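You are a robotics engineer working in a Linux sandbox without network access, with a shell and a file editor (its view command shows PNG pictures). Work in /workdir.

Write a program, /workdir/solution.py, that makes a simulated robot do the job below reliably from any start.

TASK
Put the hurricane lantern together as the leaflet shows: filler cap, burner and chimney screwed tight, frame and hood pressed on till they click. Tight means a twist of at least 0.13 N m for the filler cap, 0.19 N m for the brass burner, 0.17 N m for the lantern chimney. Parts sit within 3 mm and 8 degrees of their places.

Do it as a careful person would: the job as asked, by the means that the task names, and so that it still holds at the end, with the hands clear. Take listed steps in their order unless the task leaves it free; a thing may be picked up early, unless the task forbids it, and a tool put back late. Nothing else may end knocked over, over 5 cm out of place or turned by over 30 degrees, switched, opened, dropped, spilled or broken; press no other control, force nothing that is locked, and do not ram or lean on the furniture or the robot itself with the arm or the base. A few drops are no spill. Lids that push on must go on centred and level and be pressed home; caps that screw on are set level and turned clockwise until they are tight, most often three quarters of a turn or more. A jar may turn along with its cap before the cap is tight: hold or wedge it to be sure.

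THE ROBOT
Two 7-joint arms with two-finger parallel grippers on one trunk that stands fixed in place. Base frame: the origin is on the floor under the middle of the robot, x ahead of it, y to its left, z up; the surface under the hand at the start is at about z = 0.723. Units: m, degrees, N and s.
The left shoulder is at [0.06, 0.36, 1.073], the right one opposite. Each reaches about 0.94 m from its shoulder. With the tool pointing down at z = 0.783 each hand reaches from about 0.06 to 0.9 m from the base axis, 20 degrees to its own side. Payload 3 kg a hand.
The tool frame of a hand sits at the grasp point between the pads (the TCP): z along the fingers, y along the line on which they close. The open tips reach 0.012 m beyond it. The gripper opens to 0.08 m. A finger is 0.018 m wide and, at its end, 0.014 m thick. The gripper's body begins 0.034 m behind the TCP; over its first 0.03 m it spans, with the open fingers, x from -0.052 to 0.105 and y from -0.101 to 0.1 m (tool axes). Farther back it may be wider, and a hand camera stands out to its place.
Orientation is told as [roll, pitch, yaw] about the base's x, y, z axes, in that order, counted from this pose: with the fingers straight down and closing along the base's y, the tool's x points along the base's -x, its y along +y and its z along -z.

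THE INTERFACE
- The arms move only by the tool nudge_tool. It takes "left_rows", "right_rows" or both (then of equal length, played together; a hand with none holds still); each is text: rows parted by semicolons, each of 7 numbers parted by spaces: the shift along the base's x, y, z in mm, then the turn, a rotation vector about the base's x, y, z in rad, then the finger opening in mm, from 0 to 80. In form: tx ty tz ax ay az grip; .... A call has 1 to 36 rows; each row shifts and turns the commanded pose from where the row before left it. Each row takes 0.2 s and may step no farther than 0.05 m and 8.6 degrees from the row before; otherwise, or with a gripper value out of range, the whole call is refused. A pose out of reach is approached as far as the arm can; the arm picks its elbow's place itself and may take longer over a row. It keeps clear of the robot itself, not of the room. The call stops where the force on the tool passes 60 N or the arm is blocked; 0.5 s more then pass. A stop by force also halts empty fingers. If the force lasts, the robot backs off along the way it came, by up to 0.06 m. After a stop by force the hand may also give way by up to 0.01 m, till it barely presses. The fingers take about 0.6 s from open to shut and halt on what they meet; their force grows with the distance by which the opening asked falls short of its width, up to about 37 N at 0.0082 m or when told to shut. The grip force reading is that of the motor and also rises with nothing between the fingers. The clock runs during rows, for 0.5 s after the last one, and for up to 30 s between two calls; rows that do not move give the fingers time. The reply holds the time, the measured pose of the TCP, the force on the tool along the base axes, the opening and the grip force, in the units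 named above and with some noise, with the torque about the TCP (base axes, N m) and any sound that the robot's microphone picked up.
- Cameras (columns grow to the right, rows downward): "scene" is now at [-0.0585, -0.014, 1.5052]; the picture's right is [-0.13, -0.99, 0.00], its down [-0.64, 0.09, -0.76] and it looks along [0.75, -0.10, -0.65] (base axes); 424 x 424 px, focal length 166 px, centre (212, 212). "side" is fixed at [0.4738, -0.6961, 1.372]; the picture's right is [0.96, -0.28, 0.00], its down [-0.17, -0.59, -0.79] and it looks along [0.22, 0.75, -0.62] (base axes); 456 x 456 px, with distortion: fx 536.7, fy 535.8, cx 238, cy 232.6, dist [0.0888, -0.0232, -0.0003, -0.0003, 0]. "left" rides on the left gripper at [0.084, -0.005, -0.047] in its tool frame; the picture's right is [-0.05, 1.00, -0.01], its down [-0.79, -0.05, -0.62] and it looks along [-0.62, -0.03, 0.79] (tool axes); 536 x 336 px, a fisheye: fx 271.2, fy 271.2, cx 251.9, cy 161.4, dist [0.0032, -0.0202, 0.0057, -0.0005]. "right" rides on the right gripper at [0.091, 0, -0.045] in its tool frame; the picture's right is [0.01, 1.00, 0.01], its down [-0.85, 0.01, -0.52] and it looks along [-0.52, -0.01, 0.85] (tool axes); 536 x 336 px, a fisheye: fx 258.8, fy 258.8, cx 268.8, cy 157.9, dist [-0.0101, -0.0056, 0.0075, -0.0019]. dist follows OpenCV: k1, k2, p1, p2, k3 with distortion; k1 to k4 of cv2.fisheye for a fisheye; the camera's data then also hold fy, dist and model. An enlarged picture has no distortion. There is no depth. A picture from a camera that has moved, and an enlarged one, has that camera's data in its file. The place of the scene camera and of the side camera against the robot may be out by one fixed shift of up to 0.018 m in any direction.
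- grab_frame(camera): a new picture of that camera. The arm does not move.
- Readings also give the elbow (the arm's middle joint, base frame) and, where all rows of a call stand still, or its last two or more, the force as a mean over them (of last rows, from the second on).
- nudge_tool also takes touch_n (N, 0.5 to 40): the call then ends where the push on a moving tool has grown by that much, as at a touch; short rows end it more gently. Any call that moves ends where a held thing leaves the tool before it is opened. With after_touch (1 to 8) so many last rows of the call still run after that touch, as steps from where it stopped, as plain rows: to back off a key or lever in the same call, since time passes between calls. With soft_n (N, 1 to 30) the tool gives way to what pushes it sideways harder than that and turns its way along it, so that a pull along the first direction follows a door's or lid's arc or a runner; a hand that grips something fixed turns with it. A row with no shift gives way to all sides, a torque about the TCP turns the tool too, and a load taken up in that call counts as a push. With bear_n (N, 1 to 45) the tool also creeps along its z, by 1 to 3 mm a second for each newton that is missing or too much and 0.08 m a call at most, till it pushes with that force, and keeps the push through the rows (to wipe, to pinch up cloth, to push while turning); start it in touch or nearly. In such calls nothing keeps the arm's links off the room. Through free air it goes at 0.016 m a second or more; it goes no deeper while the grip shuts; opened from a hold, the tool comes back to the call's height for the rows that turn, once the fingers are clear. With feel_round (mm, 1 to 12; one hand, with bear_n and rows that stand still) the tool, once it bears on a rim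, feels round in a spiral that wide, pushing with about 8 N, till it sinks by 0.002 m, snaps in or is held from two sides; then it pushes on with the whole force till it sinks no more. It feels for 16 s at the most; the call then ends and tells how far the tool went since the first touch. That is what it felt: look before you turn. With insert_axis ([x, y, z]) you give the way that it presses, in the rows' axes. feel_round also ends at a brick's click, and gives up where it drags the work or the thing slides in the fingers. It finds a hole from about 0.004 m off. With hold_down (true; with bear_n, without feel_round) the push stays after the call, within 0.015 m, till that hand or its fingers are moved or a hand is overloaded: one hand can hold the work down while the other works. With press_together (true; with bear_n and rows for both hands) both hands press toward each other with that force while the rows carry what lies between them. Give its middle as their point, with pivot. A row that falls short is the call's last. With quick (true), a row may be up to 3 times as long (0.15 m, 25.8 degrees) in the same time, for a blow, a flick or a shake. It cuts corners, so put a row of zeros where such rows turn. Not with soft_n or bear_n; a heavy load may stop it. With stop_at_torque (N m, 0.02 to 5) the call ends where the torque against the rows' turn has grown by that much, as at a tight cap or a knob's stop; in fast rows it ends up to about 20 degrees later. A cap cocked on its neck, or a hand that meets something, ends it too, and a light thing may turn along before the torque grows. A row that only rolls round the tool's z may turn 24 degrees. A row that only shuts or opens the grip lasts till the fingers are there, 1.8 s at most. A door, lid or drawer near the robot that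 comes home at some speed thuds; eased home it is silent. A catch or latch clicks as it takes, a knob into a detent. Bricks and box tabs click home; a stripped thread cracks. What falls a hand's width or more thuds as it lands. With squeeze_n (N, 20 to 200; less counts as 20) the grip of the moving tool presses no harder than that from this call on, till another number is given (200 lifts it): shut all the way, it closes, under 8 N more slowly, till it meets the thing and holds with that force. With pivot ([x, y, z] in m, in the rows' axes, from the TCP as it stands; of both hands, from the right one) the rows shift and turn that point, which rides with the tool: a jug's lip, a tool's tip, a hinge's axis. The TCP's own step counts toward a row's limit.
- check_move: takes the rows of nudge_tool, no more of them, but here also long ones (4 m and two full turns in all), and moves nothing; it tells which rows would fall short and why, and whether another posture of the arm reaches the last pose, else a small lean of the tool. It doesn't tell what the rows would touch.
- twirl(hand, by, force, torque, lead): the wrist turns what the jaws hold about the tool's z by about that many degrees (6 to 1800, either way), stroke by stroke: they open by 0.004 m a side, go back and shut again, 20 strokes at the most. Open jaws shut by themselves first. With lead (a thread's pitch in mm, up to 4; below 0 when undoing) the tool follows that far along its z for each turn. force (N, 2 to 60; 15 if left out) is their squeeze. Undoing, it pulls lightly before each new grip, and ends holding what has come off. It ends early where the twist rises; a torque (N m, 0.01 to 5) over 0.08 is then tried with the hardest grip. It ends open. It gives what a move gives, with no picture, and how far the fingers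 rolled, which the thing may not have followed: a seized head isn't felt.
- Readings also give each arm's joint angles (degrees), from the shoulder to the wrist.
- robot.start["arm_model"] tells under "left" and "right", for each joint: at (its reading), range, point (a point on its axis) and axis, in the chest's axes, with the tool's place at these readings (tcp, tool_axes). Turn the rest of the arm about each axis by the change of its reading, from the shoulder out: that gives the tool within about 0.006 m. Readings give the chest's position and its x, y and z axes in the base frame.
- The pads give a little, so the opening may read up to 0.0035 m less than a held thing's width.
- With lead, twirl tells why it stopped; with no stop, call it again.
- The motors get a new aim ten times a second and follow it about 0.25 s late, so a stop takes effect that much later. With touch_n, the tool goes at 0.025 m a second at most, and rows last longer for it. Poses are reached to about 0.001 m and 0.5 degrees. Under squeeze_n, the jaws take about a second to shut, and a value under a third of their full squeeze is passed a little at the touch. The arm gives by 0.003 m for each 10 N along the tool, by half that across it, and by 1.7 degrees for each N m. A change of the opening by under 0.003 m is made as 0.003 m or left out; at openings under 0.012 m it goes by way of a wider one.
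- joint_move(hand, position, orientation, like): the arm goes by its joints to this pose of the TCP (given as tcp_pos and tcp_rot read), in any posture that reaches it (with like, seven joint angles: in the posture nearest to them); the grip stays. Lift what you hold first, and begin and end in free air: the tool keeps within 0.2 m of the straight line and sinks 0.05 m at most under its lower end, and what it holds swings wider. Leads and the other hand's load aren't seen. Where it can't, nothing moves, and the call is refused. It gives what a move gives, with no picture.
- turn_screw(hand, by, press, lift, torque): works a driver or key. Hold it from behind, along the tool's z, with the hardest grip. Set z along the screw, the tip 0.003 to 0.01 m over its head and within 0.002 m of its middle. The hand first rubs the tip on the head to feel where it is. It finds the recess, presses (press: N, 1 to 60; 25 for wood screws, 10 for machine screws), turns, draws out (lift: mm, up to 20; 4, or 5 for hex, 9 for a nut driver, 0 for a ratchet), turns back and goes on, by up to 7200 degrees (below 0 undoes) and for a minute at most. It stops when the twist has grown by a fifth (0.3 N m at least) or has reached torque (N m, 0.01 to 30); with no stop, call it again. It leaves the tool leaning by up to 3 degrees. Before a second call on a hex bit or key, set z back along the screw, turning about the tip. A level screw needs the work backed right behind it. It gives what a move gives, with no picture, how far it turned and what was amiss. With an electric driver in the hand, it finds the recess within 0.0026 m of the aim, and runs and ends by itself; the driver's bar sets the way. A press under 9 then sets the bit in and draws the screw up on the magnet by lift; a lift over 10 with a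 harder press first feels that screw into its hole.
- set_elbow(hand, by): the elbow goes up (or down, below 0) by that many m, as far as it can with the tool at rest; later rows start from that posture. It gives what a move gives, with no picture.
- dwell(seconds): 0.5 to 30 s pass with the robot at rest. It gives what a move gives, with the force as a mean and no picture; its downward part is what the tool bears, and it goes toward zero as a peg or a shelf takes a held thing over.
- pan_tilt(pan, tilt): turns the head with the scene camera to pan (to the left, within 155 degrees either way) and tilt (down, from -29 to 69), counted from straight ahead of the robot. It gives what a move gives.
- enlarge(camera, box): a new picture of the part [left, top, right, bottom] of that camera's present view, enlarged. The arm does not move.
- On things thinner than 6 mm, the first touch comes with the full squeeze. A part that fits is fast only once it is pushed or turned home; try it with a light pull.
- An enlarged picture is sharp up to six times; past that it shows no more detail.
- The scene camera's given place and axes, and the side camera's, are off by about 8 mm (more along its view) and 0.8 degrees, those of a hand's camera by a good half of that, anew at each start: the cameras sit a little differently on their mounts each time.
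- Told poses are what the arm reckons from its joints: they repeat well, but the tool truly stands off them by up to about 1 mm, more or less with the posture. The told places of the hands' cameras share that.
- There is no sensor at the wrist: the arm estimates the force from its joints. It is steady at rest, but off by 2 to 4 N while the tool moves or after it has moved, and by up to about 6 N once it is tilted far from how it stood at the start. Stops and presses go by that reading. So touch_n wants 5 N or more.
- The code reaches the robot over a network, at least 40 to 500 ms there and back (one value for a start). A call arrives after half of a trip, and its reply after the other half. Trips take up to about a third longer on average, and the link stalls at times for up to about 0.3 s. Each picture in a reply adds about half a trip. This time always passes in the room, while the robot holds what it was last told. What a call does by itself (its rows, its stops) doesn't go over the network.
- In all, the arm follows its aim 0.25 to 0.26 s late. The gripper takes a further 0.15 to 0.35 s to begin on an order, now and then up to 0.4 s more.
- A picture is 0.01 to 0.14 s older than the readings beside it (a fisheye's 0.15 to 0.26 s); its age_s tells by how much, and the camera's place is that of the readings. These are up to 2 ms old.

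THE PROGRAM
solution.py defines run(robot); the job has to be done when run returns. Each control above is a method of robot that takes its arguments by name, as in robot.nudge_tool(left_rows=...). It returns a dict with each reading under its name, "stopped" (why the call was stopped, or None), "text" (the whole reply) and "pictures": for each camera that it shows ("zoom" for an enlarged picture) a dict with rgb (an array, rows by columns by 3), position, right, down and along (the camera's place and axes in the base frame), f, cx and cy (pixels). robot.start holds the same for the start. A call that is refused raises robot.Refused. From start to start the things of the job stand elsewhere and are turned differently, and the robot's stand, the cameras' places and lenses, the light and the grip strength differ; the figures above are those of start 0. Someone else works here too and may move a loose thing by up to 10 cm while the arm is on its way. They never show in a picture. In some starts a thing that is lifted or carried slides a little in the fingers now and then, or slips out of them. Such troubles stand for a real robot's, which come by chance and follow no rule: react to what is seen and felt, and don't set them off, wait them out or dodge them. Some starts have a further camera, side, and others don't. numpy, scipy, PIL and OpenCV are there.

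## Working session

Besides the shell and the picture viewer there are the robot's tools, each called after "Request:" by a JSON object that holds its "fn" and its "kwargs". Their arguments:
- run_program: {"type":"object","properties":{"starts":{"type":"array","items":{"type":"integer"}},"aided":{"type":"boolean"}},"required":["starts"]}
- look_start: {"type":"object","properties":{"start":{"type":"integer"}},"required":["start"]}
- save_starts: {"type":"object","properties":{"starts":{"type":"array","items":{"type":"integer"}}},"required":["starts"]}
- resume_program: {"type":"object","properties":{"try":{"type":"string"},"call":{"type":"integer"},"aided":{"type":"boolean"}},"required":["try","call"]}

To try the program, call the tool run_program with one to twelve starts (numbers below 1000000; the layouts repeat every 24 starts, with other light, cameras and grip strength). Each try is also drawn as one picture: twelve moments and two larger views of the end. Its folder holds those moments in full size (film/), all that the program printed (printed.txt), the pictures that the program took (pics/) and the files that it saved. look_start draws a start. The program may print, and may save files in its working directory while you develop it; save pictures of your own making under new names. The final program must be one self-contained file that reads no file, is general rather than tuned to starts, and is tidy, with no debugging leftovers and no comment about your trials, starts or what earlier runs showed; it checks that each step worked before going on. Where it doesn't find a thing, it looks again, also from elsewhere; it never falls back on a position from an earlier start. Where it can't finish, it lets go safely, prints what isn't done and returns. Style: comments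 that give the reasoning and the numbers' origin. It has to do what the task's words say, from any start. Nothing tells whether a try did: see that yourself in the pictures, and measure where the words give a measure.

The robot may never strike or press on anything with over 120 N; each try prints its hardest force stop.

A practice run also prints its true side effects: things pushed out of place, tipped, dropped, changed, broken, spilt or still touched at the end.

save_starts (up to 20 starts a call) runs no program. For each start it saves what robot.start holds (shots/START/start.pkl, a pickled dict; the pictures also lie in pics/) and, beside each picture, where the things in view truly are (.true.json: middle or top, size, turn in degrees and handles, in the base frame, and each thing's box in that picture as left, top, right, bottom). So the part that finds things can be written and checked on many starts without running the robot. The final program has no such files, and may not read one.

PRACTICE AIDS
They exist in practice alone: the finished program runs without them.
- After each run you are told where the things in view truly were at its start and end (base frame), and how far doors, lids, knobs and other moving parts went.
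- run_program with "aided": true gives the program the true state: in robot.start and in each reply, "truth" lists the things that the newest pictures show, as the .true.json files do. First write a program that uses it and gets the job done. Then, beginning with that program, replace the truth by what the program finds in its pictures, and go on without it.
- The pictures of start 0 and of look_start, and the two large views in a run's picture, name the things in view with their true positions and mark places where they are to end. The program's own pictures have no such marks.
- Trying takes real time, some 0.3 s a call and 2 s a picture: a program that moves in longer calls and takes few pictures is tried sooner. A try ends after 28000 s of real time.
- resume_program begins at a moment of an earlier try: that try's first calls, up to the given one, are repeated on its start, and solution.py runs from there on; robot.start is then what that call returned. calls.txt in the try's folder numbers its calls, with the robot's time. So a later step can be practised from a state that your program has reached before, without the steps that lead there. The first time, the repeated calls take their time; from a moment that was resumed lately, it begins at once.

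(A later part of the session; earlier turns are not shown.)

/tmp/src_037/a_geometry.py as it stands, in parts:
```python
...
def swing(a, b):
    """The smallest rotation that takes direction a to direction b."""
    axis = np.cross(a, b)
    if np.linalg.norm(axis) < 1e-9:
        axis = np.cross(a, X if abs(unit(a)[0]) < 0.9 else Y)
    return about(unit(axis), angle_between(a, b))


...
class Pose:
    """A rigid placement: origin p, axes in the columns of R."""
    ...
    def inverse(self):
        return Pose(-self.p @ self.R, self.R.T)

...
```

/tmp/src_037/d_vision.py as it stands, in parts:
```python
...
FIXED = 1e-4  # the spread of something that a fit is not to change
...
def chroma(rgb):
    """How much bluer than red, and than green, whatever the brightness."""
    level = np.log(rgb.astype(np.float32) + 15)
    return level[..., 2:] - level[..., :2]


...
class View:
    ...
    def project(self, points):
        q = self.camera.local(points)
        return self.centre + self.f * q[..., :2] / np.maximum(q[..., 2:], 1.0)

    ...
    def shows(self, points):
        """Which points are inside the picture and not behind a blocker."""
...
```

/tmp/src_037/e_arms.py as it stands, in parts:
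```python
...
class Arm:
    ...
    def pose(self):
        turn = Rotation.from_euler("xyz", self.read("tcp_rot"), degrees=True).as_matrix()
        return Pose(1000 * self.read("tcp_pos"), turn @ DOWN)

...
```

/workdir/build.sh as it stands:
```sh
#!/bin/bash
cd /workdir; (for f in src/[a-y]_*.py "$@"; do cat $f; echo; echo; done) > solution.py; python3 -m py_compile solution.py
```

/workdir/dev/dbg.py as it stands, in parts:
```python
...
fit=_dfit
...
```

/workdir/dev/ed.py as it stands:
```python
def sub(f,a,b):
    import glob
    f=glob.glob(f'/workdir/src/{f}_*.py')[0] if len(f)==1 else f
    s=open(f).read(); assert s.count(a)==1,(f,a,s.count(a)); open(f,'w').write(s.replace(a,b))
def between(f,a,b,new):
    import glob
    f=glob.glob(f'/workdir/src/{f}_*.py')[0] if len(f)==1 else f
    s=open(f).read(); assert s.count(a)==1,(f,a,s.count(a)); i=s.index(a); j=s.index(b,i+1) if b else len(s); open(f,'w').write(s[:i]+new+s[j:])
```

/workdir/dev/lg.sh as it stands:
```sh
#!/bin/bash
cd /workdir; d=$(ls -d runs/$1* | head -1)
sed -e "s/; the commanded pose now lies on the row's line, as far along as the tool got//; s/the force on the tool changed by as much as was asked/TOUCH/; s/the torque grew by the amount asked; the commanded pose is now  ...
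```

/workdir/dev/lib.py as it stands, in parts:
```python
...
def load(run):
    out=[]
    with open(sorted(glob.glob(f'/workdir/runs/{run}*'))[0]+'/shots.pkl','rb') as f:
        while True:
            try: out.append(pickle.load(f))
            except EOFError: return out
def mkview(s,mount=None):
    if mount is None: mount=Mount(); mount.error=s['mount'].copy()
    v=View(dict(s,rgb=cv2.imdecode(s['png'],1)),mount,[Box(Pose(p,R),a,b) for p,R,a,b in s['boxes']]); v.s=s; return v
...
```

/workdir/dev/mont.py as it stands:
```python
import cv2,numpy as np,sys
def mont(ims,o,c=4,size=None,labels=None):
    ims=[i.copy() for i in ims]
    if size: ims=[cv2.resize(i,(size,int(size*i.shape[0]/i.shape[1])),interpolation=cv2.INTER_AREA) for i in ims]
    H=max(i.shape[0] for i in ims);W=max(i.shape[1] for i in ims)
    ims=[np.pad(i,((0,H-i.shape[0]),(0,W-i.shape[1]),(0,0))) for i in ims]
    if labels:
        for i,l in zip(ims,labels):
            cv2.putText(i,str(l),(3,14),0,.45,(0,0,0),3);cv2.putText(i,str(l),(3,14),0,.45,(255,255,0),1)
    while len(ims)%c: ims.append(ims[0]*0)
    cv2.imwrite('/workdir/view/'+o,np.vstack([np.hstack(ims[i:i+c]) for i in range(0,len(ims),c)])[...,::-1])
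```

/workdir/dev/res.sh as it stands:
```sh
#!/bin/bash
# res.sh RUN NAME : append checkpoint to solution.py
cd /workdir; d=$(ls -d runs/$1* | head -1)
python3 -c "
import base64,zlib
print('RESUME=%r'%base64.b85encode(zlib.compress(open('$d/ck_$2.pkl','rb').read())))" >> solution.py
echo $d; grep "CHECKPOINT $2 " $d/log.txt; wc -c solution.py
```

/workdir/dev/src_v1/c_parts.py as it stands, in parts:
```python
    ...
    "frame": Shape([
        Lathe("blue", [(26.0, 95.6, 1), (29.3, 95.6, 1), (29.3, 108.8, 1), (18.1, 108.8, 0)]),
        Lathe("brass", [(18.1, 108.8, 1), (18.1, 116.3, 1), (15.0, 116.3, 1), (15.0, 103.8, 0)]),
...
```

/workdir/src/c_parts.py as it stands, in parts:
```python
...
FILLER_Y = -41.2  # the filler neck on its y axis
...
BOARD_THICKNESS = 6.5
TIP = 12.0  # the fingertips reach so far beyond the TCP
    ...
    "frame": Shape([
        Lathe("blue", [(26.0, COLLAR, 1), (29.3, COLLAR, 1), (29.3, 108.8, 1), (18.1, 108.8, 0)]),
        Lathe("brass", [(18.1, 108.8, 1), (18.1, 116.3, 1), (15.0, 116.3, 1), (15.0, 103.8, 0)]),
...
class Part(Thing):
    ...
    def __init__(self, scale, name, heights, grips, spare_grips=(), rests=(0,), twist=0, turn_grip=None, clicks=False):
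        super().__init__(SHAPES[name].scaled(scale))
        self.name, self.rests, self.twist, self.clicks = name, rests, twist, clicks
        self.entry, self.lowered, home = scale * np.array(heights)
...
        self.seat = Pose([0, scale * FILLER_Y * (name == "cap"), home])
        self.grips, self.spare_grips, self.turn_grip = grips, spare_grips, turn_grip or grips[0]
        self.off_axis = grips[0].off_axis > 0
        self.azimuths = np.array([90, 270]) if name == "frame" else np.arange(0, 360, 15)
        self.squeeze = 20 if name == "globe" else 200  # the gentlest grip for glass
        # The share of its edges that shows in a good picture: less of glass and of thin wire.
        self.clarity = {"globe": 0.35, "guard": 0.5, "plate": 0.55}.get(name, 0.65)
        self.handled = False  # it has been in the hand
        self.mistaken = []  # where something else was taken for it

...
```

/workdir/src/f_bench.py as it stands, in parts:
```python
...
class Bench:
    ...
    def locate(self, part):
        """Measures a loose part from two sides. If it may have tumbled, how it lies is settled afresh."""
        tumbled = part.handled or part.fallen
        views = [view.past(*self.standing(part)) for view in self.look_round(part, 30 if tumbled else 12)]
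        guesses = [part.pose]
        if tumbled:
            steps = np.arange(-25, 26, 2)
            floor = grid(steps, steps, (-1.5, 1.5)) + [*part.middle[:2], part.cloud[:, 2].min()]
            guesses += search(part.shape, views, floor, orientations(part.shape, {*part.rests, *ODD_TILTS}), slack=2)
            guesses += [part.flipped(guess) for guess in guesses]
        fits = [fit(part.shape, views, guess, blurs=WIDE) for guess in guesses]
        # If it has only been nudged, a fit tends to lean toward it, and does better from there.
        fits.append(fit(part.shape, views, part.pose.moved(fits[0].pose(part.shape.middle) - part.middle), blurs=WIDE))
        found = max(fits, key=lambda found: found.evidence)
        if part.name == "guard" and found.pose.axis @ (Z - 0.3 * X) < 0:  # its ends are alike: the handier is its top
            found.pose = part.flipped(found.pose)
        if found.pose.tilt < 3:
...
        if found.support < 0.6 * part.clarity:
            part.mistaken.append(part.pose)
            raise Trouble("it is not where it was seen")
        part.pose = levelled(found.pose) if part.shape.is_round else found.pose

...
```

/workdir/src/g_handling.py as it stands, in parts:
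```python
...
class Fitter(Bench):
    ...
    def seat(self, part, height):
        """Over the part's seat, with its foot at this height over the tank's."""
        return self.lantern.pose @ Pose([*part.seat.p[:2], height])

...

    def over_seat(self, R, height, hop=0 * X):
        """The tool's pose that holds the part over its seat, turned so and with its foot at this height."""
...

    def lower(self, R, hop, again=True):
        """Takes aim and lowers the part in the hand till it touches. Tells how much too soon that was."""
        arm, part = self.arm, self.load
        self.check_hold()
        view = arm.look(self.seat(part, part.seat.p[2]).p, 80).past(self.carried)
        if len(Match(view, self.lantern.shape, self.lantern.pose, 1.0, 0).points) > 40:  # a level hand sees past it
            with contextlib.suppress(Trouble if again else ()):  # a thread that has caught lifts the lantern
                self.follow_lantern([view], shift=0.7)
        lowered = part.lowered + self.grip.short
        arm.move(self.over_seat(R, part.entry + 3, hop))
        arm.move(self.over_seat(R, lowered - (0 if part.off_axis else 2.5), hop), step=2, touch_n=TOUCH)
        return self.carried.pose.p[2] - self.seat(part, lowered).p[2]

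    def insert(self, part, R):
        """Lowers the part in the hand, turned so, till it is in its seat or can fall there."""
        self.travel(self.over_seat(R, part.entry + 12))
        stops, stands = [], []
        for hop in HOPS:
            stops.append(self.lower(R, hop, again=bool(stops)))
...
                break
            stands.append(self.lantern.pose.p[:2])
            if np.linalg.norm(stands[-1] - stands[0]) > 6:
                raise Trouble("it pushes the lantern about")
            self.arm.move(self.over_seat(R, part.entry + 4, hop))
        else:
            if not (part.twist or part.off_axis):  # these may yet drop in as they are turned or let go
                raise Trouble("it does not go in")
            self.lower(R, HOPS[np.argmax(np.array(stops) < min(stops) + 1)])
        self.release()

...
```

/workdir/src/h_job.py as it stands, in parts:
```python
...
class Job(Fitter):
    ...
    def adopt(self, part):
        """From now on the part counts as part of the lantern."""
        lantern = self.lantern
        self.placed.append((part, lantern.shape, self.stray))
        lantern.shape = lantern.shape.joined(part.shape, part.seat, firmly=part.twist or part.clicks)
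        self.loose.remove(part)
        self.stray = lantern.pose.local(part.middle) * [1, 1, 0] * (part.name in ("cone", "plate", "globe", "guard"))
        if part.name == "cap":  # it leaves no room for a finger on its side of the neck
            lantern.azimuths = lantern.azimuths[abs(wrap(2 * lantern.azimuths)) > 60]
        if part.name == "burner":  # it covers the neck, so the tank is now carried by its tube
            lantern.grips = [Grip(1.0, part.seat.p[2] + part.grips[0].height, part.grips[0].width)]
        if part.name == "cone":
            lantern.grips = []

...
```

View /workdir/runs/038_start99/film.png

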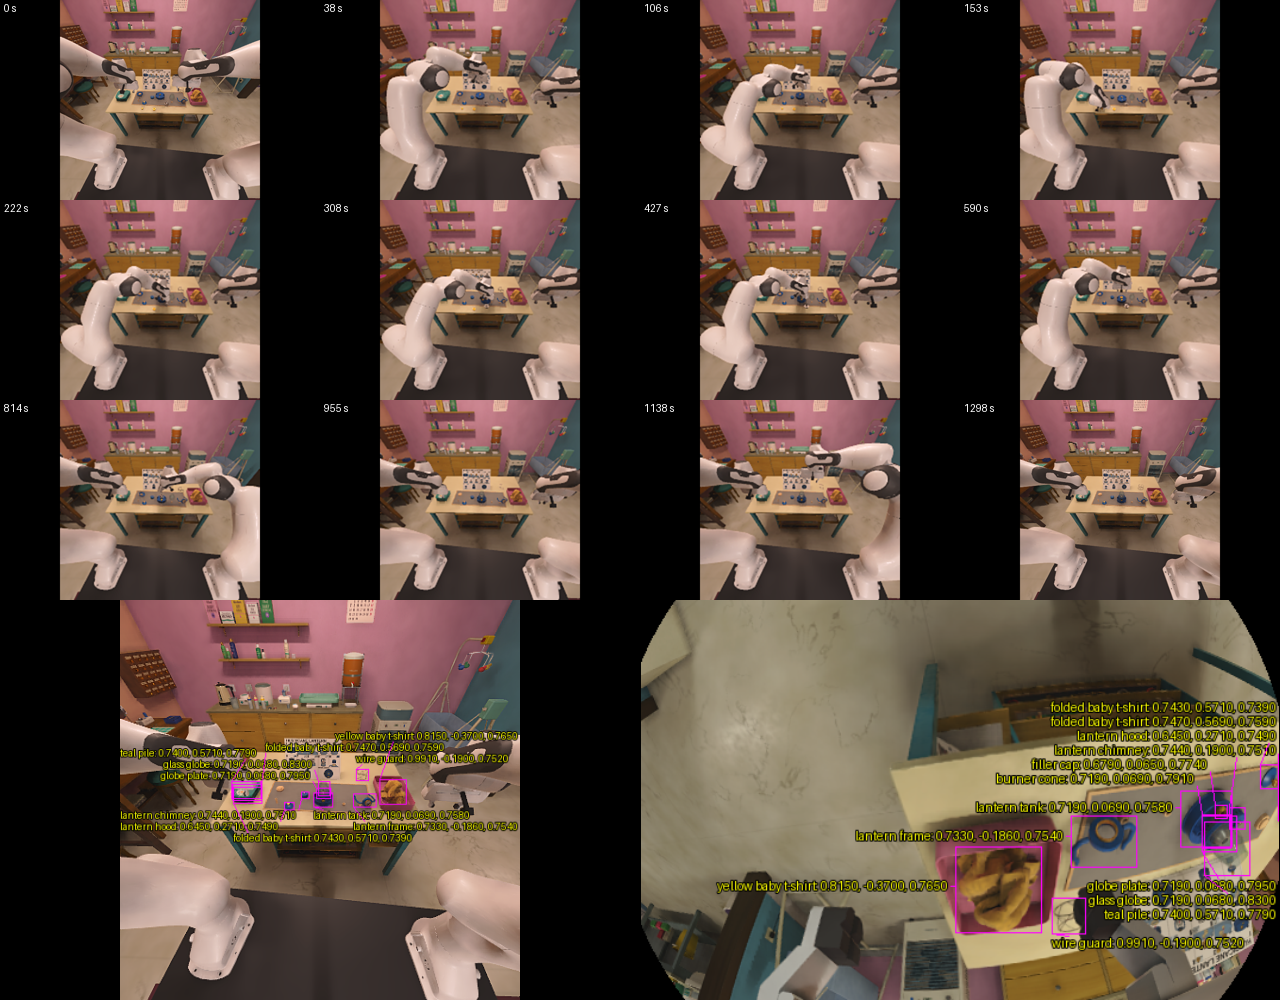

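```bash
cd /workdir/dev && python3 - <<'E'
from ed import *
between('g','''    def over_seat''','''    def lower''','''    def over_seat(self, R, height, hop=0 * X):
        """The tool's pose that holds the part over its seat, turned so and with its foot at this height."""
        foot, aside = self.seat(self.load, height).p, self.lantern.pose.R @ self.stray + hop
        if self.load.name == "frame":  # its pins keep to the sockets, while its collar leans to find the globe
            R, aside = swing(Z, COLLAR * Z + aside + hop / 2) @ R, hop / 2
        return Pose(foot + aside, R) @ self.hold.inverse()

''')
sub('g','''            if stops[-1] < min(4.5, (part.entry - part.lowered) / 2 + 0.7):  # a touch tends to come 0.7 mm early''',
'''            if stops[-1] < part.snag / 2 + 0.6:  # a touch tends to be felt that much early''')
sub('c','''BOARD_THICKNESS = 6.5''','''COLLAR = 95.6  # over the frame's feet, where its collar begins that goes over the globe
BOARD_THICKNESS = 6.5''')
sub('c','''[(26.0, 95.6, 1), (29.3, 95.6, 1),''','''[(26.0, COLLAR, 1), (29.3, COLLAR, 1),''')
sub('c','''        self.seat = Pose([0, scale''','''        # How much short of lowered it stops on a rim; the frame's collar meets the globe's last of all.
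        self.snag = 2.6 if name == "frame" else min(self.entry - self.lowered, 8)
        self.seat = Pose([0, scale''')
sub('h','''(part.name in ("cone", "plate", "globe"))''','''(part.name in ("cone", "plate", "globe", "guard"))''')
between('f','''        upright = found.pose.tilt < 3''','''        if found.support < 0.6 * part.clarity''','''        if found.pose.tilt < 3:
            upright = fit(part.shape, views, Pose(found.pose.p, swing(found.pose.axis, Z) @ found.pose.R), tilt=FIXED)
            found = upright if upright.support > 0.8 * found.support else found
''')
E
cd .. && ./build.sh dev/dbg.py && dev/res.sh 038_start88 guard
```

```text
runs/038_start88
CHECKPOINT guard call 489
128454 solution.py
```

```bash
cd /workdir && echo "STOP_AFTER='frame'" >> solution.py
```

```text
(no output)
```

Request:
{"fn": "resume_program", "kwargs": {"try": "038_start88", "call": 489, "aided": true}}

```text
start 88: the program ran to its end; ended at 1096 s after 111 calls; force stops 0; side effects: none; picture: runs/039_start88/film.png
truly, at the start (base frame, m): lantern tank middle [0.779, 0.105, 0.742], turned -18.0 degrees; wick holder middle [0.823, 0.456, 0.745], turned 159.0 degrees; burner cone middle [0.636, 0.014, 0.743], turned 125.0 degrees; globe plate middle [0.76, 0.4, 0.734], turned -3.0 degrees; glass globe middle [0.816, -0.013, 0.755], turned -170.0 degrees; wire guard middle [0.854, -0.137, 0.742], turned -129.0 degrees; filler cap middle [0.584, 0.266, 0.725], turned -37.0 degrees; brass burner middle [0.684, 0.259, 0.733], turned 133.0 degrees; lantern frame middle [0.688, -0.154, 0.736], turned 62.0 degrees; lantern chimney middle [0.855, 0.234, 0.734], turned 165.0 degrees; lantern hood middle [0.595, 0.174, 0.732], turned -105.0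 degrees; grey felt board middle [0.743, 0.117, 0.734], turned -83.0 degrees; yellow baby t-shirt middle [0.828, -0.352, 0.746], its own corners (two of the hem, then the upper outer ends) [[0.797, -0.375, 0.721], [0.774, -0.314, 0.716], [0.78, -0.297, 0.715], [0.899, -0.394, 0.715]], the middle of its top edge [0.813, -0.318, 0.748], 21% lying open; pink washing basket middle [0.822, -0.347, 0.739], turned -83.0 degrees
truly, at the end (base frame, m): lantern tank middle [0.723, 0.095, 0.742], turned -83.0 degrees; wick holder middle [0.723, 0.095, 0.773], turned 136.0 degrees; burner cone middle [0.722, 0.095, 0.777], turned 161.0 degrees; globe plate middle [0.722, 0.096, 0.782], turned -26.0 degrees; glass globe middle [0.723, 0.095, 0.818], turned -177.0 degrees; wire guard middle [0.722, 0.096, 0.805], turned -148.0 degrees; filler cap middle [0.68, 0.09, 0.759], turned -99.0 degrees; brass burner middle [0.723, 0.095, 0.767], turned 168.0 degrees; lantern frame middle [0.723, 0.095, 0.812], turned 97.0 degrees; lantern chimney middle [0.855, 0.234, 0.734], turned 165.0 degrees; lantern hood middle [0.595, 0.174, 0.732], turned -105.0 degrees; grey felt board middle [0.743, 0.117, 0.734], turned -83.0 degrees; lantern leaflet middle [1.038, 0.088, 0.837], turned -89.0 degrees
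frame: stopped in row 8 (right hand): the held thing left the tool; the commanded pose is now the measured one
calls 600 1323s
```

```bash
cd /workdir; dev/lg.sh 039_start88 | awk '/>> insert frame/{n++} n==2' | grep -v "^ fit.*?\| travel \|fit check\|fit inspect" | sed 's/ t[0-9]*\/[0-9.]*//' | cut -c1-175 | head -40
```

```text
>> insert frame (1219s)
 #579 lower r [719.4 96.6 897.1] [-1. -49.6 8.4] F[0.1 -1.1 -2.4] Mz0.04 w38.9 
 #580 lower r [719.3 96.9 881.6] [-1. -49.6 8.4] F[0.1 -3.3 -0.1] Mz0.26 w38.9 ["row 11: TOUCH"]
 #581 ease r [719.6 98.3 881.8] [-1.1 -49.4 8.4] F[0. -1.3 -2.4] Mz0.13 w52.9 
 #582 release r [719.4 97.9 906.5] [-1.1 -49.4 8.4] F[1.2 -0.1 0.1] Mz0.03 w52.9 
>> press_home frame (1247s)
 fit measure_lantern tank [723.1 94.1 717.5] d [-0.1 -0. 1.2] tilt 0.0 yaw -82.7 sup 0.50 err[0.1 -0.9 0.5] t0
 #589 press_home l [723.2 94.2 894.3] [-0.2 0.3 7.5] F[1.8 0.9 1.4] Mz0.14 w21.3 
 #590 press_home l [723.6 94.3 887.4] [-0.1 0.3 7.5] F[0.3 0.8 3.] Mz0.11 w21.3 ["row 7: TOUCH"]
 #591 press l [722.7 94.5 887.3] [-0.2 -0.2 7.5] F[3.3 0.6 10.4] Mz0.1 w21.3 
 #592 press l [722.6 94.5 887.3] [-0.2 -0.2 7.5] F[3.2 0.7 12.] Mz0.11 w21.3 
 #593 press l [722.6 94.4 887.1] [-0.2 -0.5 7.5] F[2. 1.8 20.1] Mz0.09 w21.3 
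 #594 press l [722.5 94.4 887.] [-0.4 -0.8 7.5] F[2.3 1.3 26.9] Mz0.07 w21.1 
 #595 press l [722.6 94.3 885.9] [-0.4 -1.1 7.5] F[4.1 0. 34.1] Mz-0.02 w21.1 [heard: snap]
 #596 press_home l [722.9 94.6 909.3] [-0.4 0. 7.5] F[-0.1 1. 0.2] Mz-0.2 w21.3 
>> inspect frame (1314s)
 fit measure_lantern tank [722.3 94.1 717.7] d [-0.1 0. 0.9] tilt 0.0 yaw -82.8 sup 0.49 err[-0.7 -0.9 0.7] t0
<< inspect frame high home off [0.4 -0.2 -0.4] tilt 0.3 T:tank [723, 95, 742] y-83 t0 z[717, 766] | T:frame [723, 95, 812] y97 t0 z[751, 873]
END 1323s {dwell: 2, nudge_tool: 200, enlarge: 31, set_elbow: 2}
```

```bash
cd /workdir && ./build.sh dev/dbg.py && tail -3 solution.py | cut -c1-100 && cp -r src /tmp/src_040
```

```text
    log('END %.0fs'%(time.time()-T0),{k:round(v) for k,v in SPENT.items()}); print('calls',NCALL[0],
```

Request:
{"fn": "run_program", "kwargs": {"starts": [100,101,102,103,104,105,106,107,108,109], "aided": true}}

```text
start 100: the program ran to its end; ended at 1240 s after 636 calls; force stops 0; side effects: none; picture: runs/040_start100/film.png
truly, at the start (base frame, m): lantern tank middle [0.791, 0.069, 0.75], turned -88.0 degrees; wick holder middle [0.644, 0.401, 0.746], turned -16.0 degrees; burner cone middle [0.759, -0.075, 0.751], turned 28.0 degrees; globe plate middle [0.793, 0.331, 0.742], turned -31.0 degrees; glass globe middle [0.845, -0.079, 0.763], turned -144.0 degrees; wire guard middle [0.853, -0.215, 0.75], turned 12.0 degrees; filler cap middle [0.677, 0.098, 0.734], turned 137.0 degrees; brass burner middle [0.607, 0.256, 0.74], turned 130.0 degrees; lantern frame middle [0.677, -0.189, 0.744], turned 159.0 degrees; lantern chimney middle [0.845, 0.231, 0.743], turned -173.0 degrees; lantern hood middle [0.583,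 0.139, 0.734], turned -12.0 degrees; grey felt board middle [0.763, 0.064, 0.742], turned -86.0 degrees; yellow baby t-shirt middle [0.823, -0.408, 0.756], its own corners (two of the hem, then the upper outer ends) [[0.791, -0.43, 0.731], [0.772, -0.367, 0.726], [0.778, -0.351, 0.725], [0.892, -0.453, 0.725]], the middle of its top edge [0.809, -0.373, 0.758], 21% lying open; pink washing basket middle [0.817, -0.403, 0.75], turned -86.0 degrees; teal pile middle [0.755, 0.534, 0.77], turned -86.0 degrees; folded baby t-shirt middle [0.762, 0.532, 0.75], turned -86.0 degrees
truly, at the end (base frame, m): lantern tank middle [0.684, 0.023, 0.75], turned -90.0 degrees; wick holder middle [0.684, 0.024, 0.779], turned 134.0 degrees; burner cone middle [0.684, 0.023, 0.783], turned 90.0 degrees; globe plate middle [0.684, 0.023, 0.787], turned -60.0 degrees; glass globe middle [0.684, 0.023, 0.822], turned -128.0 degrees; wire guard middle [0.684, 0.023, 0.81], turned -35.0 degrees; filler cap middle [0.644, 0.023, 0.766], turned -103.0 degrees; brass burner middle [0.684, 0.023, 0.774], turned -105.0 degrees; lantern frame middle [0.684, 0.023, 0.817], turned 90.0 degrees; lantern chimney middle [0.684, 0.023, 0.883], turned -83.0 degrees; lantern hood middle [0.684, 0.023, 0.905], turned -12.0 degrees; teal pile middle [0.755, 0.534, 0.77], turned -86.0 degrees; folded baby t-shirt middle [0.762, 0.532, 0.75], turned -86.0 degrees; folded baby t-shirt middle [0.758, 0.534, 0.73], turned -87.0 degrees
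The lantern is together.
calls 636 1943s

start 101: the program ran to its end; ended at 1414 s after 742 calls; force stops 0; side effects: none; picture: runs/040_start101/film.png
truly, at the start (base frame, m): lantern tank middle [0.766, 0.124, 0.755], turned -115.0 degrees; wick holder middle [0.671, 0.381, 0.758], turned 117.0 degrees; burner cone middle [0.652, 0.075, 0.756], turned 10.0 degrees; globe plate middle [0.77, 0.381, 0.748], turned 18.0 degrees; glass globe middle [0.807, -0.073, 0.768], turned 116.0 degrees; wire guard middle [0.888, -0.17, 0.754], turned 179.0 degrees; filler cap middle [0.696, 0.253, 0.74], turned -109.0 degrees; brass burner middle [0.549, 0.182, 0.741], turned -53.0 degrees; lantern frame middle [0.66, -0.062, 0.751], turned 168.0 degrees; lantern chimney middle [0.81, 0.208, 0.748], turned -77.0 degrees; lantern hood middle [0.542, 0.026, 0.74], turned -73.0 degrees; teal pile middle [0.739, 0.588, 0.776], turned -88.0 degrees; folded baby t-shirt middle [0.746, 0.586, 0.756], turned -87.0 degrees; folded baby t-shirt middle [0.741, 0.588, 0.736], turned -89.0 degrees; yellow baby t-shirt middle [0.779, -0.355, 0.762], its own corners (two of the hem, then the upper outer ends) [[0.746, -0.376, 0.737], [0.729, -0.313, 0.731], [0.735, -0.297, 0.731], [0.846, -0.403, 0.731]], the middle of its top edge [0.766, -0.319, 0.764], 21% lying open; pink washing basket middle [0.773, -0.35, 0.755], turned -88.0 degrees
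truly, at the end (base frame, m): lantern tank middle [0.668, 0.16, 0.755], turned -86.0 degrees; wick holder middle [0.667, 0.16, 0.784], turned 74.0 degrees; burner cone middle [0.668, 0.16, 0.788], turned -2.0 degrees; globe plate middle [0.668, 0.16, 0.792], turned -8.0 degrees; glass globe middle [0.668, 0.16, 0.826], turned 134.0 degrees; wire guard middle [0.668, 0.159, 0.814], turned -165.0 degrees; filler cap middle [0.628, 0.158, 0.771], turned -83.0 degrees; brass burner middle [0.668, 0.16, 0.779], turned -61.0 degrees; lantern frame middle [0.668, 0.16, 0.821], turned 94.0 degrees; lantern chimney middle [0.668, 0.16, 0.886], turned 84.0 degrees; lantern hood middle [0.668, 0.16, 0.909], turned -54.0 degrees; teal pile middle [0.739, 0.588, 0.776], turned -88.0 degrees; yellow baby t-shirt middle [0.779, -0.355, 0.762], its own corners (two of the hem, then the upper outer ends) [[0.746, -0.376, 0.737], [0.729, -0.313, 0.731], [0.735, -0.297, 0.731], [0.846, -0.403, 0.731]], the middle of its top edge [0.766, -0.319, 0.764], 21% lying open; folded baby t-shirt middle [0.746, 0.586, 0.756], turned -87.0 degrees; pink washing basket middle [0.773, -0.35, 0.755], turned -88.0 degrees; folded baby t-shirt middle [0.741, 0.588, 0.736], turned -89.0 degrees
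cone: it is not where it was seen
guard: stopped in row 11 (right hand): the held thing left the tool; the commanded pose is now the measured one
The lantern is together.
calls 742 2128s

start 102: the program ran to its end; ended at 1314 s after 686 calls; force stops 0; side effects: none; picture: runs/040_start102/film.png
truly, at the start (base frame, m): lantern tank middle [0.787, 0.105, 0.749], turned 2.0 degrees; wick holder middle [0.81, 0.228, 0.752], turned -45.0 degrees; burner cone middle [0.667, 0.009, 0.75], turned 69.0 degrees; globe plate middle [0.83, 0.319, 0.742], turned 170.0 degrees; glass globe middle [0.794, -0.07, 0.762], turned -44.0 degrees; wire guard middle [0.844, -0.225, 0.75], turned 150.0 degrees; filler cap middle [0.604, -0.141, 0.727], turned 145.0 degrees; brass burner middle [0.602, 0.236, 0.735], turned -21.0 degrees; lantern frame middle [0.717, -0.137, 0.784], turned -49.0 degrees; lantern chimney middle [0.904, 0.253, 0.742], turned -83.0 degrees; lantern hood middle [0.67, 0.156, 0.74], turned -79.0 degrees
truly, at the end (base frame, m): lantern tank middle [0.747, 0.071, 0.749], turned -81.0 degrees; wick holder middle [0.747, 0.07, 0.778], turned -66.0 degrees; burner cone middle [0.747, 0.07, 0.782], turned 134.0 degrees; globe plate middle [0.747, 0.069, 0.787], turned 147.0 degrees; glass globe middle [0.747, 0.07, 0.821], turned -4.0 degrees; wire guard middle [0.747, 0.07, 0.809], turned -171.0 degrees; filler cap middle [0.706, 0.065, 0.765], turned 2.0 degrees; brass burner middle [0.747, 0.071, 0.773], turned -48.0 degrees; lantern frame middle [0.747, 0.071, 0.816], turned -81.0 degrees; lantern chimney middle [0.747, 0.071, 0.882], turned 76.0 degrees; lantern hood middle [0.747, 0.071, 0.904], turned -85.0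 degrees; teal pile middle [0.789, 0.511, 0.77], turned -89.0 degrees; folded baby t-shirt middle [0.796, 0.51, 0.749], turned -88.0 degrees; yellow baby t-shirt middle [0.813, -0.432, 0.756], its own corners (two of the hem, then the upper outer ends) [[0.78, -0.453, 0.73], [0.764, -0.389, 0.725], [0.771, -0.373, 0.724], [0.879, -0.481, 0.724]], the middle of its top edge [0.801, -0.396, 0.757], 21% lying open
The lantern is together.
calls 686 2153s

start 103: the program ran to its end; ended at 1320 s after 622 calls; force stops 0; side effects: none; picture: runs/040_start103/film.png
truly, at the start (base frame, m): lantern tank middle [0.808, 0.106, 0.757], turned -28.0 degrees; wick holder middle [0.773, 0.379, 0.76], turned -134.0 degrees; burner cone middle [0.691, 0.036, 0.758], turned 153.0 degrees; globe plate middle [0.842, 0.358, 0.749], turned -73.0 degrees; glass globe middle [0.825, -0.028, 0.77], turned -127.0 degrees; wire guard middle [0.881, -0.15, 0.757], turned -79.0 degrees; filler cap middle [0.762, 0.234, 0.74], turned -32.0 degrees; brass burner middle [0.673, 0.246, 0.748], turned -122.0 degrees; lantern frame middle [0.681, -0.141, 0.75], turned 78.0 degrees; lantern chimney middle [0.818, 0.254, 0.749], turned 48.0 degrees; lantern hood middle [0.608, 0.043, 0.74], turned 161.0 degrees; yellow baby t-shirt middle [0.832, -0.393, 0.762], its own corners (two of the hem, then the upper outer ends) [[0.798, -0.413, 0.737], [0.782, -0.35, 0.731], [0.79, -0.334, 0.731], [0.898, -0.442, 0.731]], the middle of its top edge [0.82, -0.357, 0.764], 21% lying open; pink washing basket middle [0.826, -0.388, 0.757], turned -89.0 degrees; grey felt board middle [0.796, 0.082, 0.749], turned -89.0 degrees
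truly, at the end (base frame, m): lantern tank middle [0.715, 0.133, 0.757], turned -83.0 degrees; wick holder middle [0.715, 0.133, 0.787], turned -172.0 degrees; burner cone middle [0.716, 0.134, 0.791], turned -171.0 degrees; globe plate middle [0.716, 0.133, 0.796], turned -107.0 degrees; glass globe middle [0.716, 0.133, 0.832], turned -116.0 degrees; wire guard middle [0.716, 0.133, 0.819], turned -76.0 degrees; filler cap middle [0.673, 0.128, 0.774], turned -56.0 degrees; brass burner middle [0.715, 0.133, 0.782], turned -161.0 degrees; lantern frame middle [0.715, 0.133, 0.826], turned 97.0 degrees; lantern chimney middle [0.715, 0.133, 0.895], turned -166.0 degrees; lantern hood middle [0.715, 0.133, 0.919], turned 123.0 degrees
The lantern is together.
calls 622 2119s

start 104: the program ran to its end; ended at 1682 s after 862 calls; force stops 0; side effects: none; picture: runs/040_start104/film.png
truly, at the start (base frame, m): lantern tank middle [0.785, 0.066, 0.745], turned -98.0 degrees; wick holder middle [0.722, 0.437, 0.748], turned 42.0 degrees; burner cone middle [0.753, -0.04, 0.746], turned 141.0 degrees; globe plate middle [0.829, 0.359, 0.737], turned -120.0 degrees; glass globe middle [0.705, -0.198, 0.758], turned -87.0 degrees; wire guard middle [0.86, -0.188, 0.745], turned 152.0 degrees; filler cap middle [0.718, 0.279, 0.728], turned -151.0 degrees; brass burner middle [0.574, 0.077, 0.73], turned 46.0 degrees; lantern frame middle [0.615, -0.119, 0.737], turned 92.0 degrees; lantern chimney middle [0.847, 0.191, 0.737], turned 136.0 degrees; lantern hood middle [0.668, 0.222, 0.736], turned -68.0 degrees; yellow baby t-shirt middle [0.737, -0.388, 0.75], its own corners (two of the hem, then the upper outer ends) [[0.702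, -0.405, 0.725], [0.693, -0.34, 0.72], [0.702, -0.325, 0.719], [0.797, -0.444, 0.719]], the middle of its top edge [0.729, -0.352, 0.752], 21% lying open; pink washing basket middle [0.732, -0.383, 0.746], turned -96.0 degrees; grey felt board middle [0.753, 0.088, 0.737], turned -96.0 degrees
truly, at the end (base frame, m): lantern tank middle [0.692, 0.072, 0.745], turned -85.0 degrees; wick holder middle [0.692, 0.072, 0.776], turned -43.0 degrees; burner cone middle [0.692, 0.071, 0.78], turned 131.0 degrees; globe plate middle [0.693, 0.071, 0.784], turned -148.0 degrees; glass globe middle [0.693, 0.072, 0.821], turned -176.0 degrees; wire guard middle [0.693, 0.071, 0.808], turned 166.0 degrees; filler cap middle [0.65, 0.068, 0.762], turned -117.0 degrees; brass burner middle [0.692, 0.072, 0.77], turned 149.0 degrees; lantern frame middle [0.692, 0.072, 0.815], turned 95.0 degrees; lantern chimney middle [0.692, 0.072, 0.884], turned 80.0 degrees; lantern hood middle [0.692, 0.072, 0.908], turned -78.0 degrees; yellow baby t-shirt middle [0.737, -0.388, 0.75], its own corners (two of the hem, then the upper outer ends) [[0.702, -0.405, 0.725], [0.693, -0.34, 0.72], [0.702, -0.325, 0.719], [0.797, -0.444, 0.719]], the middle of its top edge [0.729, -0.352, 0.752], 21% lying open; pink washing basket middle [0.732, -0.383, 0.746], turned -96.0 degrees
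globe: it does not go in
globe: stopped in row 15 (right hand): the held thing left the tool; the commanded pose is now the measured one
The lantern is together.
calls 862 2608s

start 105: the program ran to its end; ended at 1472 s after 713 calls; force stops 0; side effects: none; picture: runs/040_start105/film.png
truly, at the start (base frame, m): lantern tank middle [0.785, -0.01, 0.746], turned -84.0 degrees; wick holder middle [0.765, 0.099, 0.749], turned 95.0 degrees; burner cone middle [0.872, 0.13, 0.747], turned 174.0 degrees; globe plate middle [0.829, 0.255, 0.739], turned 72.0 degrees; glass globe middle [0.809, -0.172, 0.759], turned 102.0 degrees; wire guard middle [0.783, -0.29, 0.747], turned 82.0 degrees; filler cap middle [0.637, -0.006, 0.73], turned 124.0 degrees; brass burner middle [0.568, -0.038, 0.732], turned -61.0 degrees; lantern frame middle [0.598, -0.235, 0.739], turned -127.0 degrees; lantern chimney middle [0.633, -0.086, 0.739], turned -57.0 degrees; lantern hood middle [0.566, 0.14, 0.731], turned -24.0 degrees; grey felt board middle [0.752, 0.003, 0.739], turned -97.0 degrees; yellow baby t-shirt middle [0.72, -0.486, 0.753], its own corners (two of the hem, then the upper outer ends) [[0.685, -0.502, 0.728], [0.676, -0.437, 0.722], [0.685, -0.422, 0.722], [0.78, -0.543, 0.722]], the middle of its top edge [0.713, -0.449, 0.755], 21% lying open; pink washing basket middle [0.715, -0.48, 0.745], turned -96.0 degrees; teal pile middle [0.81, 0.453, 0.767], turned -96.0 degrees; folded baby t-shirt middle [0.817, 0.451, 0.747], turned -95.0 degrees
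truly, at the end (base frame, m): lantern tank middle [0.691, 0.063, 0.746], turned -80.0 degrees; wick holder middle [0.69, 0.063, 0.775], turned 66.0 degrees; burner cone middle [0.69, 0.062, 0.779], turned 159.0 degrees; globe plate middle [0.689, 0.062, 0.783], turned 35.0 degrees; glass globe middle [0.69, 0.063, 0.817], turned 130.0 degrees; wire guard middle [0.689, 0.063, 0.805], turned 102.0 degrees; filler cap middle [0.652, 0.056, 0.762], turned 148.0 degrees; brass burner middle [0.691, 0.063, 0.77], turned 71.0 degrees; lantern frame middle [0.691, 0.063, 0.812], turned 100.0 degrees; lantern chimney middle [0.691, 0.063, 0.877], turned 16.0 degrees; lantern hood middle [0.691, 0.063, 0.899], turned -14.0 degrees; yellow baby t-shirt middle [0.72, -0.486, 0.753], its own corners (two of the hem, then the upper outer ends) [[0.685, -0.502, 0.728], [0.676, -0.437, 0.722], [0.685, -0.422, 0.722], [0.78, -0.543, 0.722]], the middle of its top edge [0.713, -0.449, 0.755], 21% lying open; pink washing basket middle [0.715, -0.48, 0.745], turned -96.0 degrees; teal pile middle [0.81, 0.453, 0.767], turned -96.0 degrees
The lantern is together.
calls 713 2304s

start 106: the program ran to its end; ended at 1363 s after 672 calls; force stops 0; side effects: none; picture: runs/040_start106/film.png
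truly, at the start (base frame, m): lantern tank middle [0.8, -0.063, 0.757], turned 83.0 degrees; wick holder middle [0.911, 0.175, 0.753], turned -96.0 degrees; burner cone middle [0.746, 0.217, 0.758], turned 18.0 degrees; globe plate middle [0.813, 0.177, 0.749], turned -113.0 degrees; glass globe middle [0.816, -0.189, 0.769], turned -177.0 degrees; wire guard middle [0.793, -0.327, 0.757], turned 61.0 degrees; filler cap middle [0.694, -0.087, 0.741], turned -143.0 degrees; brass burner middle [0.58, -0.069, 0.742], turned 99.0 degrees; lantern frame middle [0.665, -0.349, 0.753], turned -58.0 degrees; lantern chimney middle [0.686, -0.159, 0.75], turned 21.0 degrees; lantern hood middle [0.59, 0.05, 0.741], turned -163.0 degrees; grey felt board middle [0.757, -0.08, 0.749], turned -92.0 degrees
truly, at the end (base frame, m): lantern tank middle [0.716, 0.055, 0.757], turned -77.0 degrees; wick holder middle [0.715, 0.055, 0.786], turned -113.0 degrees; burner cone middle [0.716, 0.055, 0.789], turned 46.0 degrees; globe plate middle [0.716, 0.055, 0.794], turned -134.0 degrees; glass globe middle [0.715, 0.055, 0.828], turned -164.0 degrees; wire guard middle [0.716, 0.055, 0.815], turned 106.0 degrees; filler cap middle [0.677, 0.046, 0.773], turned -180.0 degrees; brass burner middle [0.716, 0.055, 0.78], turned 103.0 degrees; lantern frame middle [0.716, 0.055, 0.822], turned 103.0 degrees; lantern chimney middle [0.716, 0.055, 0.887], turned 124.0 degrees; lantern hood middle [0.716, 0.055, 0.91], turned -180.0 degrees; teal pile middle [0.797, 0.387, 0.778], turned -92.0 degrees; yellow baby t-shirt middle [0.769, -0.557, 0.764], its own corners (two of the hem, then the upper outer ends) [[0.734, -0.575, 0.738], [0.721, -0.511, 0.733], [0.729, -0.495,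 0.732], [0.832, -0.609, 0.732]], the middle of its top edge [0.759, -0.52, 0.765], 21% lying open; pink washing basket middle [0.763, -0.551, 0.756], turned -92.0 degrees; folded baby t-shirt middle [0.804, 0.385, 0.757], turned -92.0 degrees; folded baby t-shirt middle [0.8, 0.387, 0.737], turned -93.0 degrees
The lantern is together.
calls 672 2079s

start 107: the program ran to its end; ended at 626 s after 306 calls; force stops 0; side effects: none; picture: runs/040_start107/film.png
truly, at the start (base frame, m): lantern tank middle [0.812, 0.167, 0.745], turned -115.0 degrees; wick holder middle [0.563, 0.438, 0.742], turned 54.0 degrees; burner cone middle [0.707, 0.353, 0.746], turned -19.0 degrees; globe plate middle [0.761, 0.449, 0.738], turned -10.0 degrees; glass globe middle [0.644, 0.083, 0.758], turned -93.0 degrees; wire guard middle [0.84, -0.066, 0.746], turned 158.0 degrees; filler cap middle [0.561, 0.376, 0.723], turned 139.0 degrees; brass burner middle [0.551, 0.099, 0.731], turned -169.0 degrees; lantern frame middle [0.686, -0.104, 0.741], turned 71.0 degrees; lantern chimney middle [0.667, 0.018, 0.738], turned 80.0 degrees; lantern hood middle [0.625, 0.261, 0.736], turned -148.0 degrees; teal pile middle [0.726, 0.656, 0.766], turned -87.0 degrees; folded baby t-shirt middle [0.733, 0.655, 0.746], turned -86.0 degrees; folded baby t-shirt middle [0.729, 0.656, 0.726], turned -88.0 degrees
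truly, at the end (base frame, m): lantern tank middle [0.727, 0.166, 0.745], turned -80.0 degrees; wick holder middle [0.563, 0.438, 0.742], turned 54.0 degrees; burner cone middle [0.707, 0.353, 0.746], turned -19.0 degrees; globe plate middle [0.761, 0.449, 0.738], turned -10.0 degrees; glass globe middle [0.644, 0.083, 0.758], turned -93.0 degrees; wire guard middle [0.84, -0.066, 0.746], turned 158.0 degrees; filler cap middle [0.687, 0.159, 0.761], turned 175.0 degrees; brass burner middle [0.551, 0.099, 0.731], turned -169.0 degrees; lantern frame middle [0.686, -0.104, 0.741], turned 71.0 degrees; lantern chimney middle [0.667, 0.018, 0.738], turned 80.0 degrees; lantern hood middle [0.625, 0.261, 0.736], turned -148.0 degrees; teal pile middle [0.726, 0.656, 0.766], turned -87.0 degrees; yellow baby t-shirt middle [0.782, -0.286, 0.752], its own corners (two of the hem, then the upper outer ends) [[0.75, -0.308, 0.727], [0.731, -0.245, 0.721], [0.738, -0.228, 0.721], [0.85, -0.333, 0.721]], the middle of its top edge [0.769, -0.251, 0.753], 21% lying open
burner: it is nowhere to be seen
burner: it is nowhere to be seen
burner: it is nowhere to be seen
burner: it is nowhere to be seen
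burner: it is nowhere to be seen
burner: it is nowhere to be seen
Not put on: burner, wick, cone, plate, globe, guard, frame, chimney, hood
calls 306 814s

start 108: the program ran to its end; ended at 1280 s after 563 calls; force stops 0; side effects: none; picture: runs/040_start108/film.png
truly, at the start (base frame, m): lantern tank middle [0.796, 0.241, 0.753], turned -39.0 degrees; wick holder middle [0.675, 0.435, 0.755], turned -44.0 degrees; burner cone middle [0.706, 0.061, 0.754], turned -52.0 degrees; globe plate middle [0.768, 0.48, 0.745], turned 173.0 degrees; glass globe middle [0.849, 0.108, 0.766], turned -33.0 degrees; wire guard middle [0.862, -0.041, 0.753], turned 123.0 degrees; filler cap middle [0.563, 0.296, 0.729], turned 142.0 degrees; brass burner middle [0.601, 0.367, 0.744], turned -116.0 degrees; lantern frame middle [0.7, -0.05, 0.748], turned 147.0 degrees; lantern chimney middle [0.722, 0.386, 0.745], turned -4.0 degrees; lantern hood middle [0.624, 0.215, 0.743], turned 165.0 degrees; grey felt board middle [0.747, 0.2, 0.745], turned -84.0 degrees
truly, at the end (base frame, m): lantern tank middle [0.719, 0.161, 0.753], turned -85.0 degrees; wick holder middle [0.719, 0.161, 0.783], turned -68.0 degrees; burner cone middle [0.719, 0.161, 0.787], turned -138.0 degrees; globe plate middle [0.719, 0.161, 0.792], turned 145.0 degrees; glass globe middle [0.719, 0.162, 0.828], turned -57.0 degrees; wire guard middle [0.719, 0.162, 0.815], turned 114.0 degrees; filler cap middle [0.677, 0.157, 0.769], turned -174.0 degrees; brass burner middle [0.719, 0.161, 0.778], turned 40.0 degrees; lantern frame middle [0.719, 0.161, 0.822], turned 95.0 degrees; lantern chimney middle [0.719, 0.161, 0.891], turned 148.0 degrees; lantern hood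 middle [0.719, 0.161, 0.915], turned 155.0 degrees; teal pile middle [0.721, 0.668, 0.772], turned -84.0 degrees
The lantern is together.
calls 563 2096s

start 109: the program ran to its end; ended at 1503 s after 691 calls; force stops 0; side effects: none; picture: runs/040_start109/film.png
truly, at the start (base frame, m): lantern tank middle [0.836, 0.153, 0.749], turned 177.0 degrees; wick holder middle [0.766, 0.45, 0.737], turned 162.0 degrees; burner cone middle [0.595, 0.369, 0.75], turned 157.0 degrees; globe plate middle [0.784, 0.36, 0.742], turned -96.0 degrees; glass globe middle [0.888, -0.061, 0.763], turned -84.0 degrees; wire guard middle [0.84, -0.207, 0.75], turned -45.0 degrees; filler cap middle [0.62, 0.214, 0.733], turned -63.0 degrees; brass burner middle [0.682, 0.246, 0.741], turned -48.0 degrees; lantern frame middle [0.722, -0.159, 0.747], turned 90.0 degrees; lantern chimney middle [0.662, -0.018, 0.742], turned 5.0 degrees; lantern hood middle [0.664, 0.109, 0.74], turned -140.0 degrees; teal pile middle [0.737, 0.548, 0.768], turned -84.0 degrees; folded baby t-shirt middle [0.744, 0.547, 0.748], turned -83.0 degrees; folded baby t-shirt middle [0.739, 0.548, 0.728], turned -85.0 degrees
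truly, at the end (base frame, m): lantern tank middle [0.76, 0.165, 0.749], turned -77.0 degrees; wick holder middle [0.76, 0.165, 0.78], turned -2.0 degrees; burner cone middle [0.759, 0.165, 0.784], turned 142.0 degrees; globe plate middle [0.759, 0.165, 0.789], turned -110.0 degrees; glass globe middle [0.759, 0.165, 0.825], turned -51.0 degrees; wire guard middle [0.759, 0.165, 0.812], turned 4.0 degrees; filler cap middle [0.719, 0.155, 0.766], turned -94.0 degrees; brass burner middle [0.76, 0.165, 0.775], turned -31.0 degrees; lantern frame middle [0.76, 0.165, 0.819], turned 103.0 degrees; lantern chimney middle [0.76, 0.165, 0.888], turned 166.0 degrees; lantern hood middle [0.76, 0.165, 0.912], turned 162.0 degrees; teal pile middle [0.737, 0.55, 0.768], turned -83.0 degrees; folded baby t-shirt middle [0.744, 0.548, 0.748], turned -83.0 degrees; folded baby t-shirt middle [0.739, 0.549, 0.728], turned -84.0 degrees
hood: it is not where it was seen
The lantern is together.
calls 691 3107s
```

```bash
cd /workdir/dev; ./lg.sh 040_start107 | grep "<< find\|<< calib" | cut -c1-230; cat > /tmp/a.py <<'E'
import sys; sys.path.insert(0,'/workdir/dev')
from lib import *
S=load('040_start107'); t=S[0]['truth']['burner'] or S[20]['truth']['burner']; print(t); c=1000*np.array(t['centre'])
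ims=[]
for s in S:
    if s['tag'].startswith('scan') and len(ims)<8:
        v=mkview(s)
        if v.shows(c[None])[0]:
            u,w=v.project(c).astype(int); im=np.pad(v.rgb,((60,60),(60,60),(0,0)))[w:w+120,u:u+120]; ims.append(cv2.resize(im,(240,240))); print(s['call'],s['cam'],np.median(chroma(v.rgb),(0,1)))
cv2.imwrite('/workdir/view/a.png',np.vstack([np.hstack(ims[:4]),np.hstack(ims[4:8])])[...,::-1])
E
python3 /tmp/a.py
```

```text
<< calibrate [0.62 -1.98 -2.05 -6.54 -2.84 -5.08] 0.9736
<< calibrate [-1.34 -2.15 -3.23 -7.95 -1.74 4.66] 1.0000
<< find_parts cap 2 t4/0 | burner none | wick 2 t1/0 | cone 1 t1/0 | plate 2 t1/0 | globe 1 t0/0 | guard 4 t1/0 | frame 1 t75/75 | chimney 1 t1/0 | hood 1 t2/0
<< find_parts burner none | wick 3 t4/0 | cone 2 t1/0 | plate 2 t0/0 | globe 1 t0/0 | guard 5 t1/0 | frame 1 t75/75 | chimney 1 t1/0 | hood 1 t2/0
<< find_parts burner none | wick 1 t1/0 | cone 1 t1/0 | plate 2 t0/0 | globe 1 t1/0 | guard 4 t2/0 | frame 1 t75/75 | chimney 1 t0/0 | hood 1 t1/0
<< find_parts burner none | wick 2 t4/0 | cone 1 t1/0 | plate 2 t1/0 | globe 1 t1/0 | guard 4 t1/0 | frame 1 t75/75 | chimney 1 t1/0 | hood 1 t2/0
<< find_parts burner none | wick 1 t0/0 | cone 1 t0/0 | plate 2 t0/0 | globe 1 t1/0 | guard 2 t2/0 | frame 1 t75/75 | chimney 1 t0/0 | hood 1 t1/0
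<< find_parts burner none | wick 3 t4/0 | cone 1 t1/0 | plate 2 t0/0 | globe 1 t0/0 | guard 4 t1/0 | frame 1 t75/75 | chimney 1 t1/0 | hood 1 t2/0
{'name': 'brass burner', 'centre': [0.551, 0.099, 0.731], 'size': [0.033, 0.033, 0.03], 'yaw': -169.0, 'tilt': 0, 'foot_top_z': [0.716, 0.746]}
9 left [-0.41 -0.19]
22 right [-0.41 -0.18]
183 left [-0.41 -0.19]
195 right [-0.42 -0.18]
207 left [-0.31 -0.16]
212 left [-0.48 -0.21]
213 left [-0.32 -0.17]
224 right [-0.31 -0.17]
```

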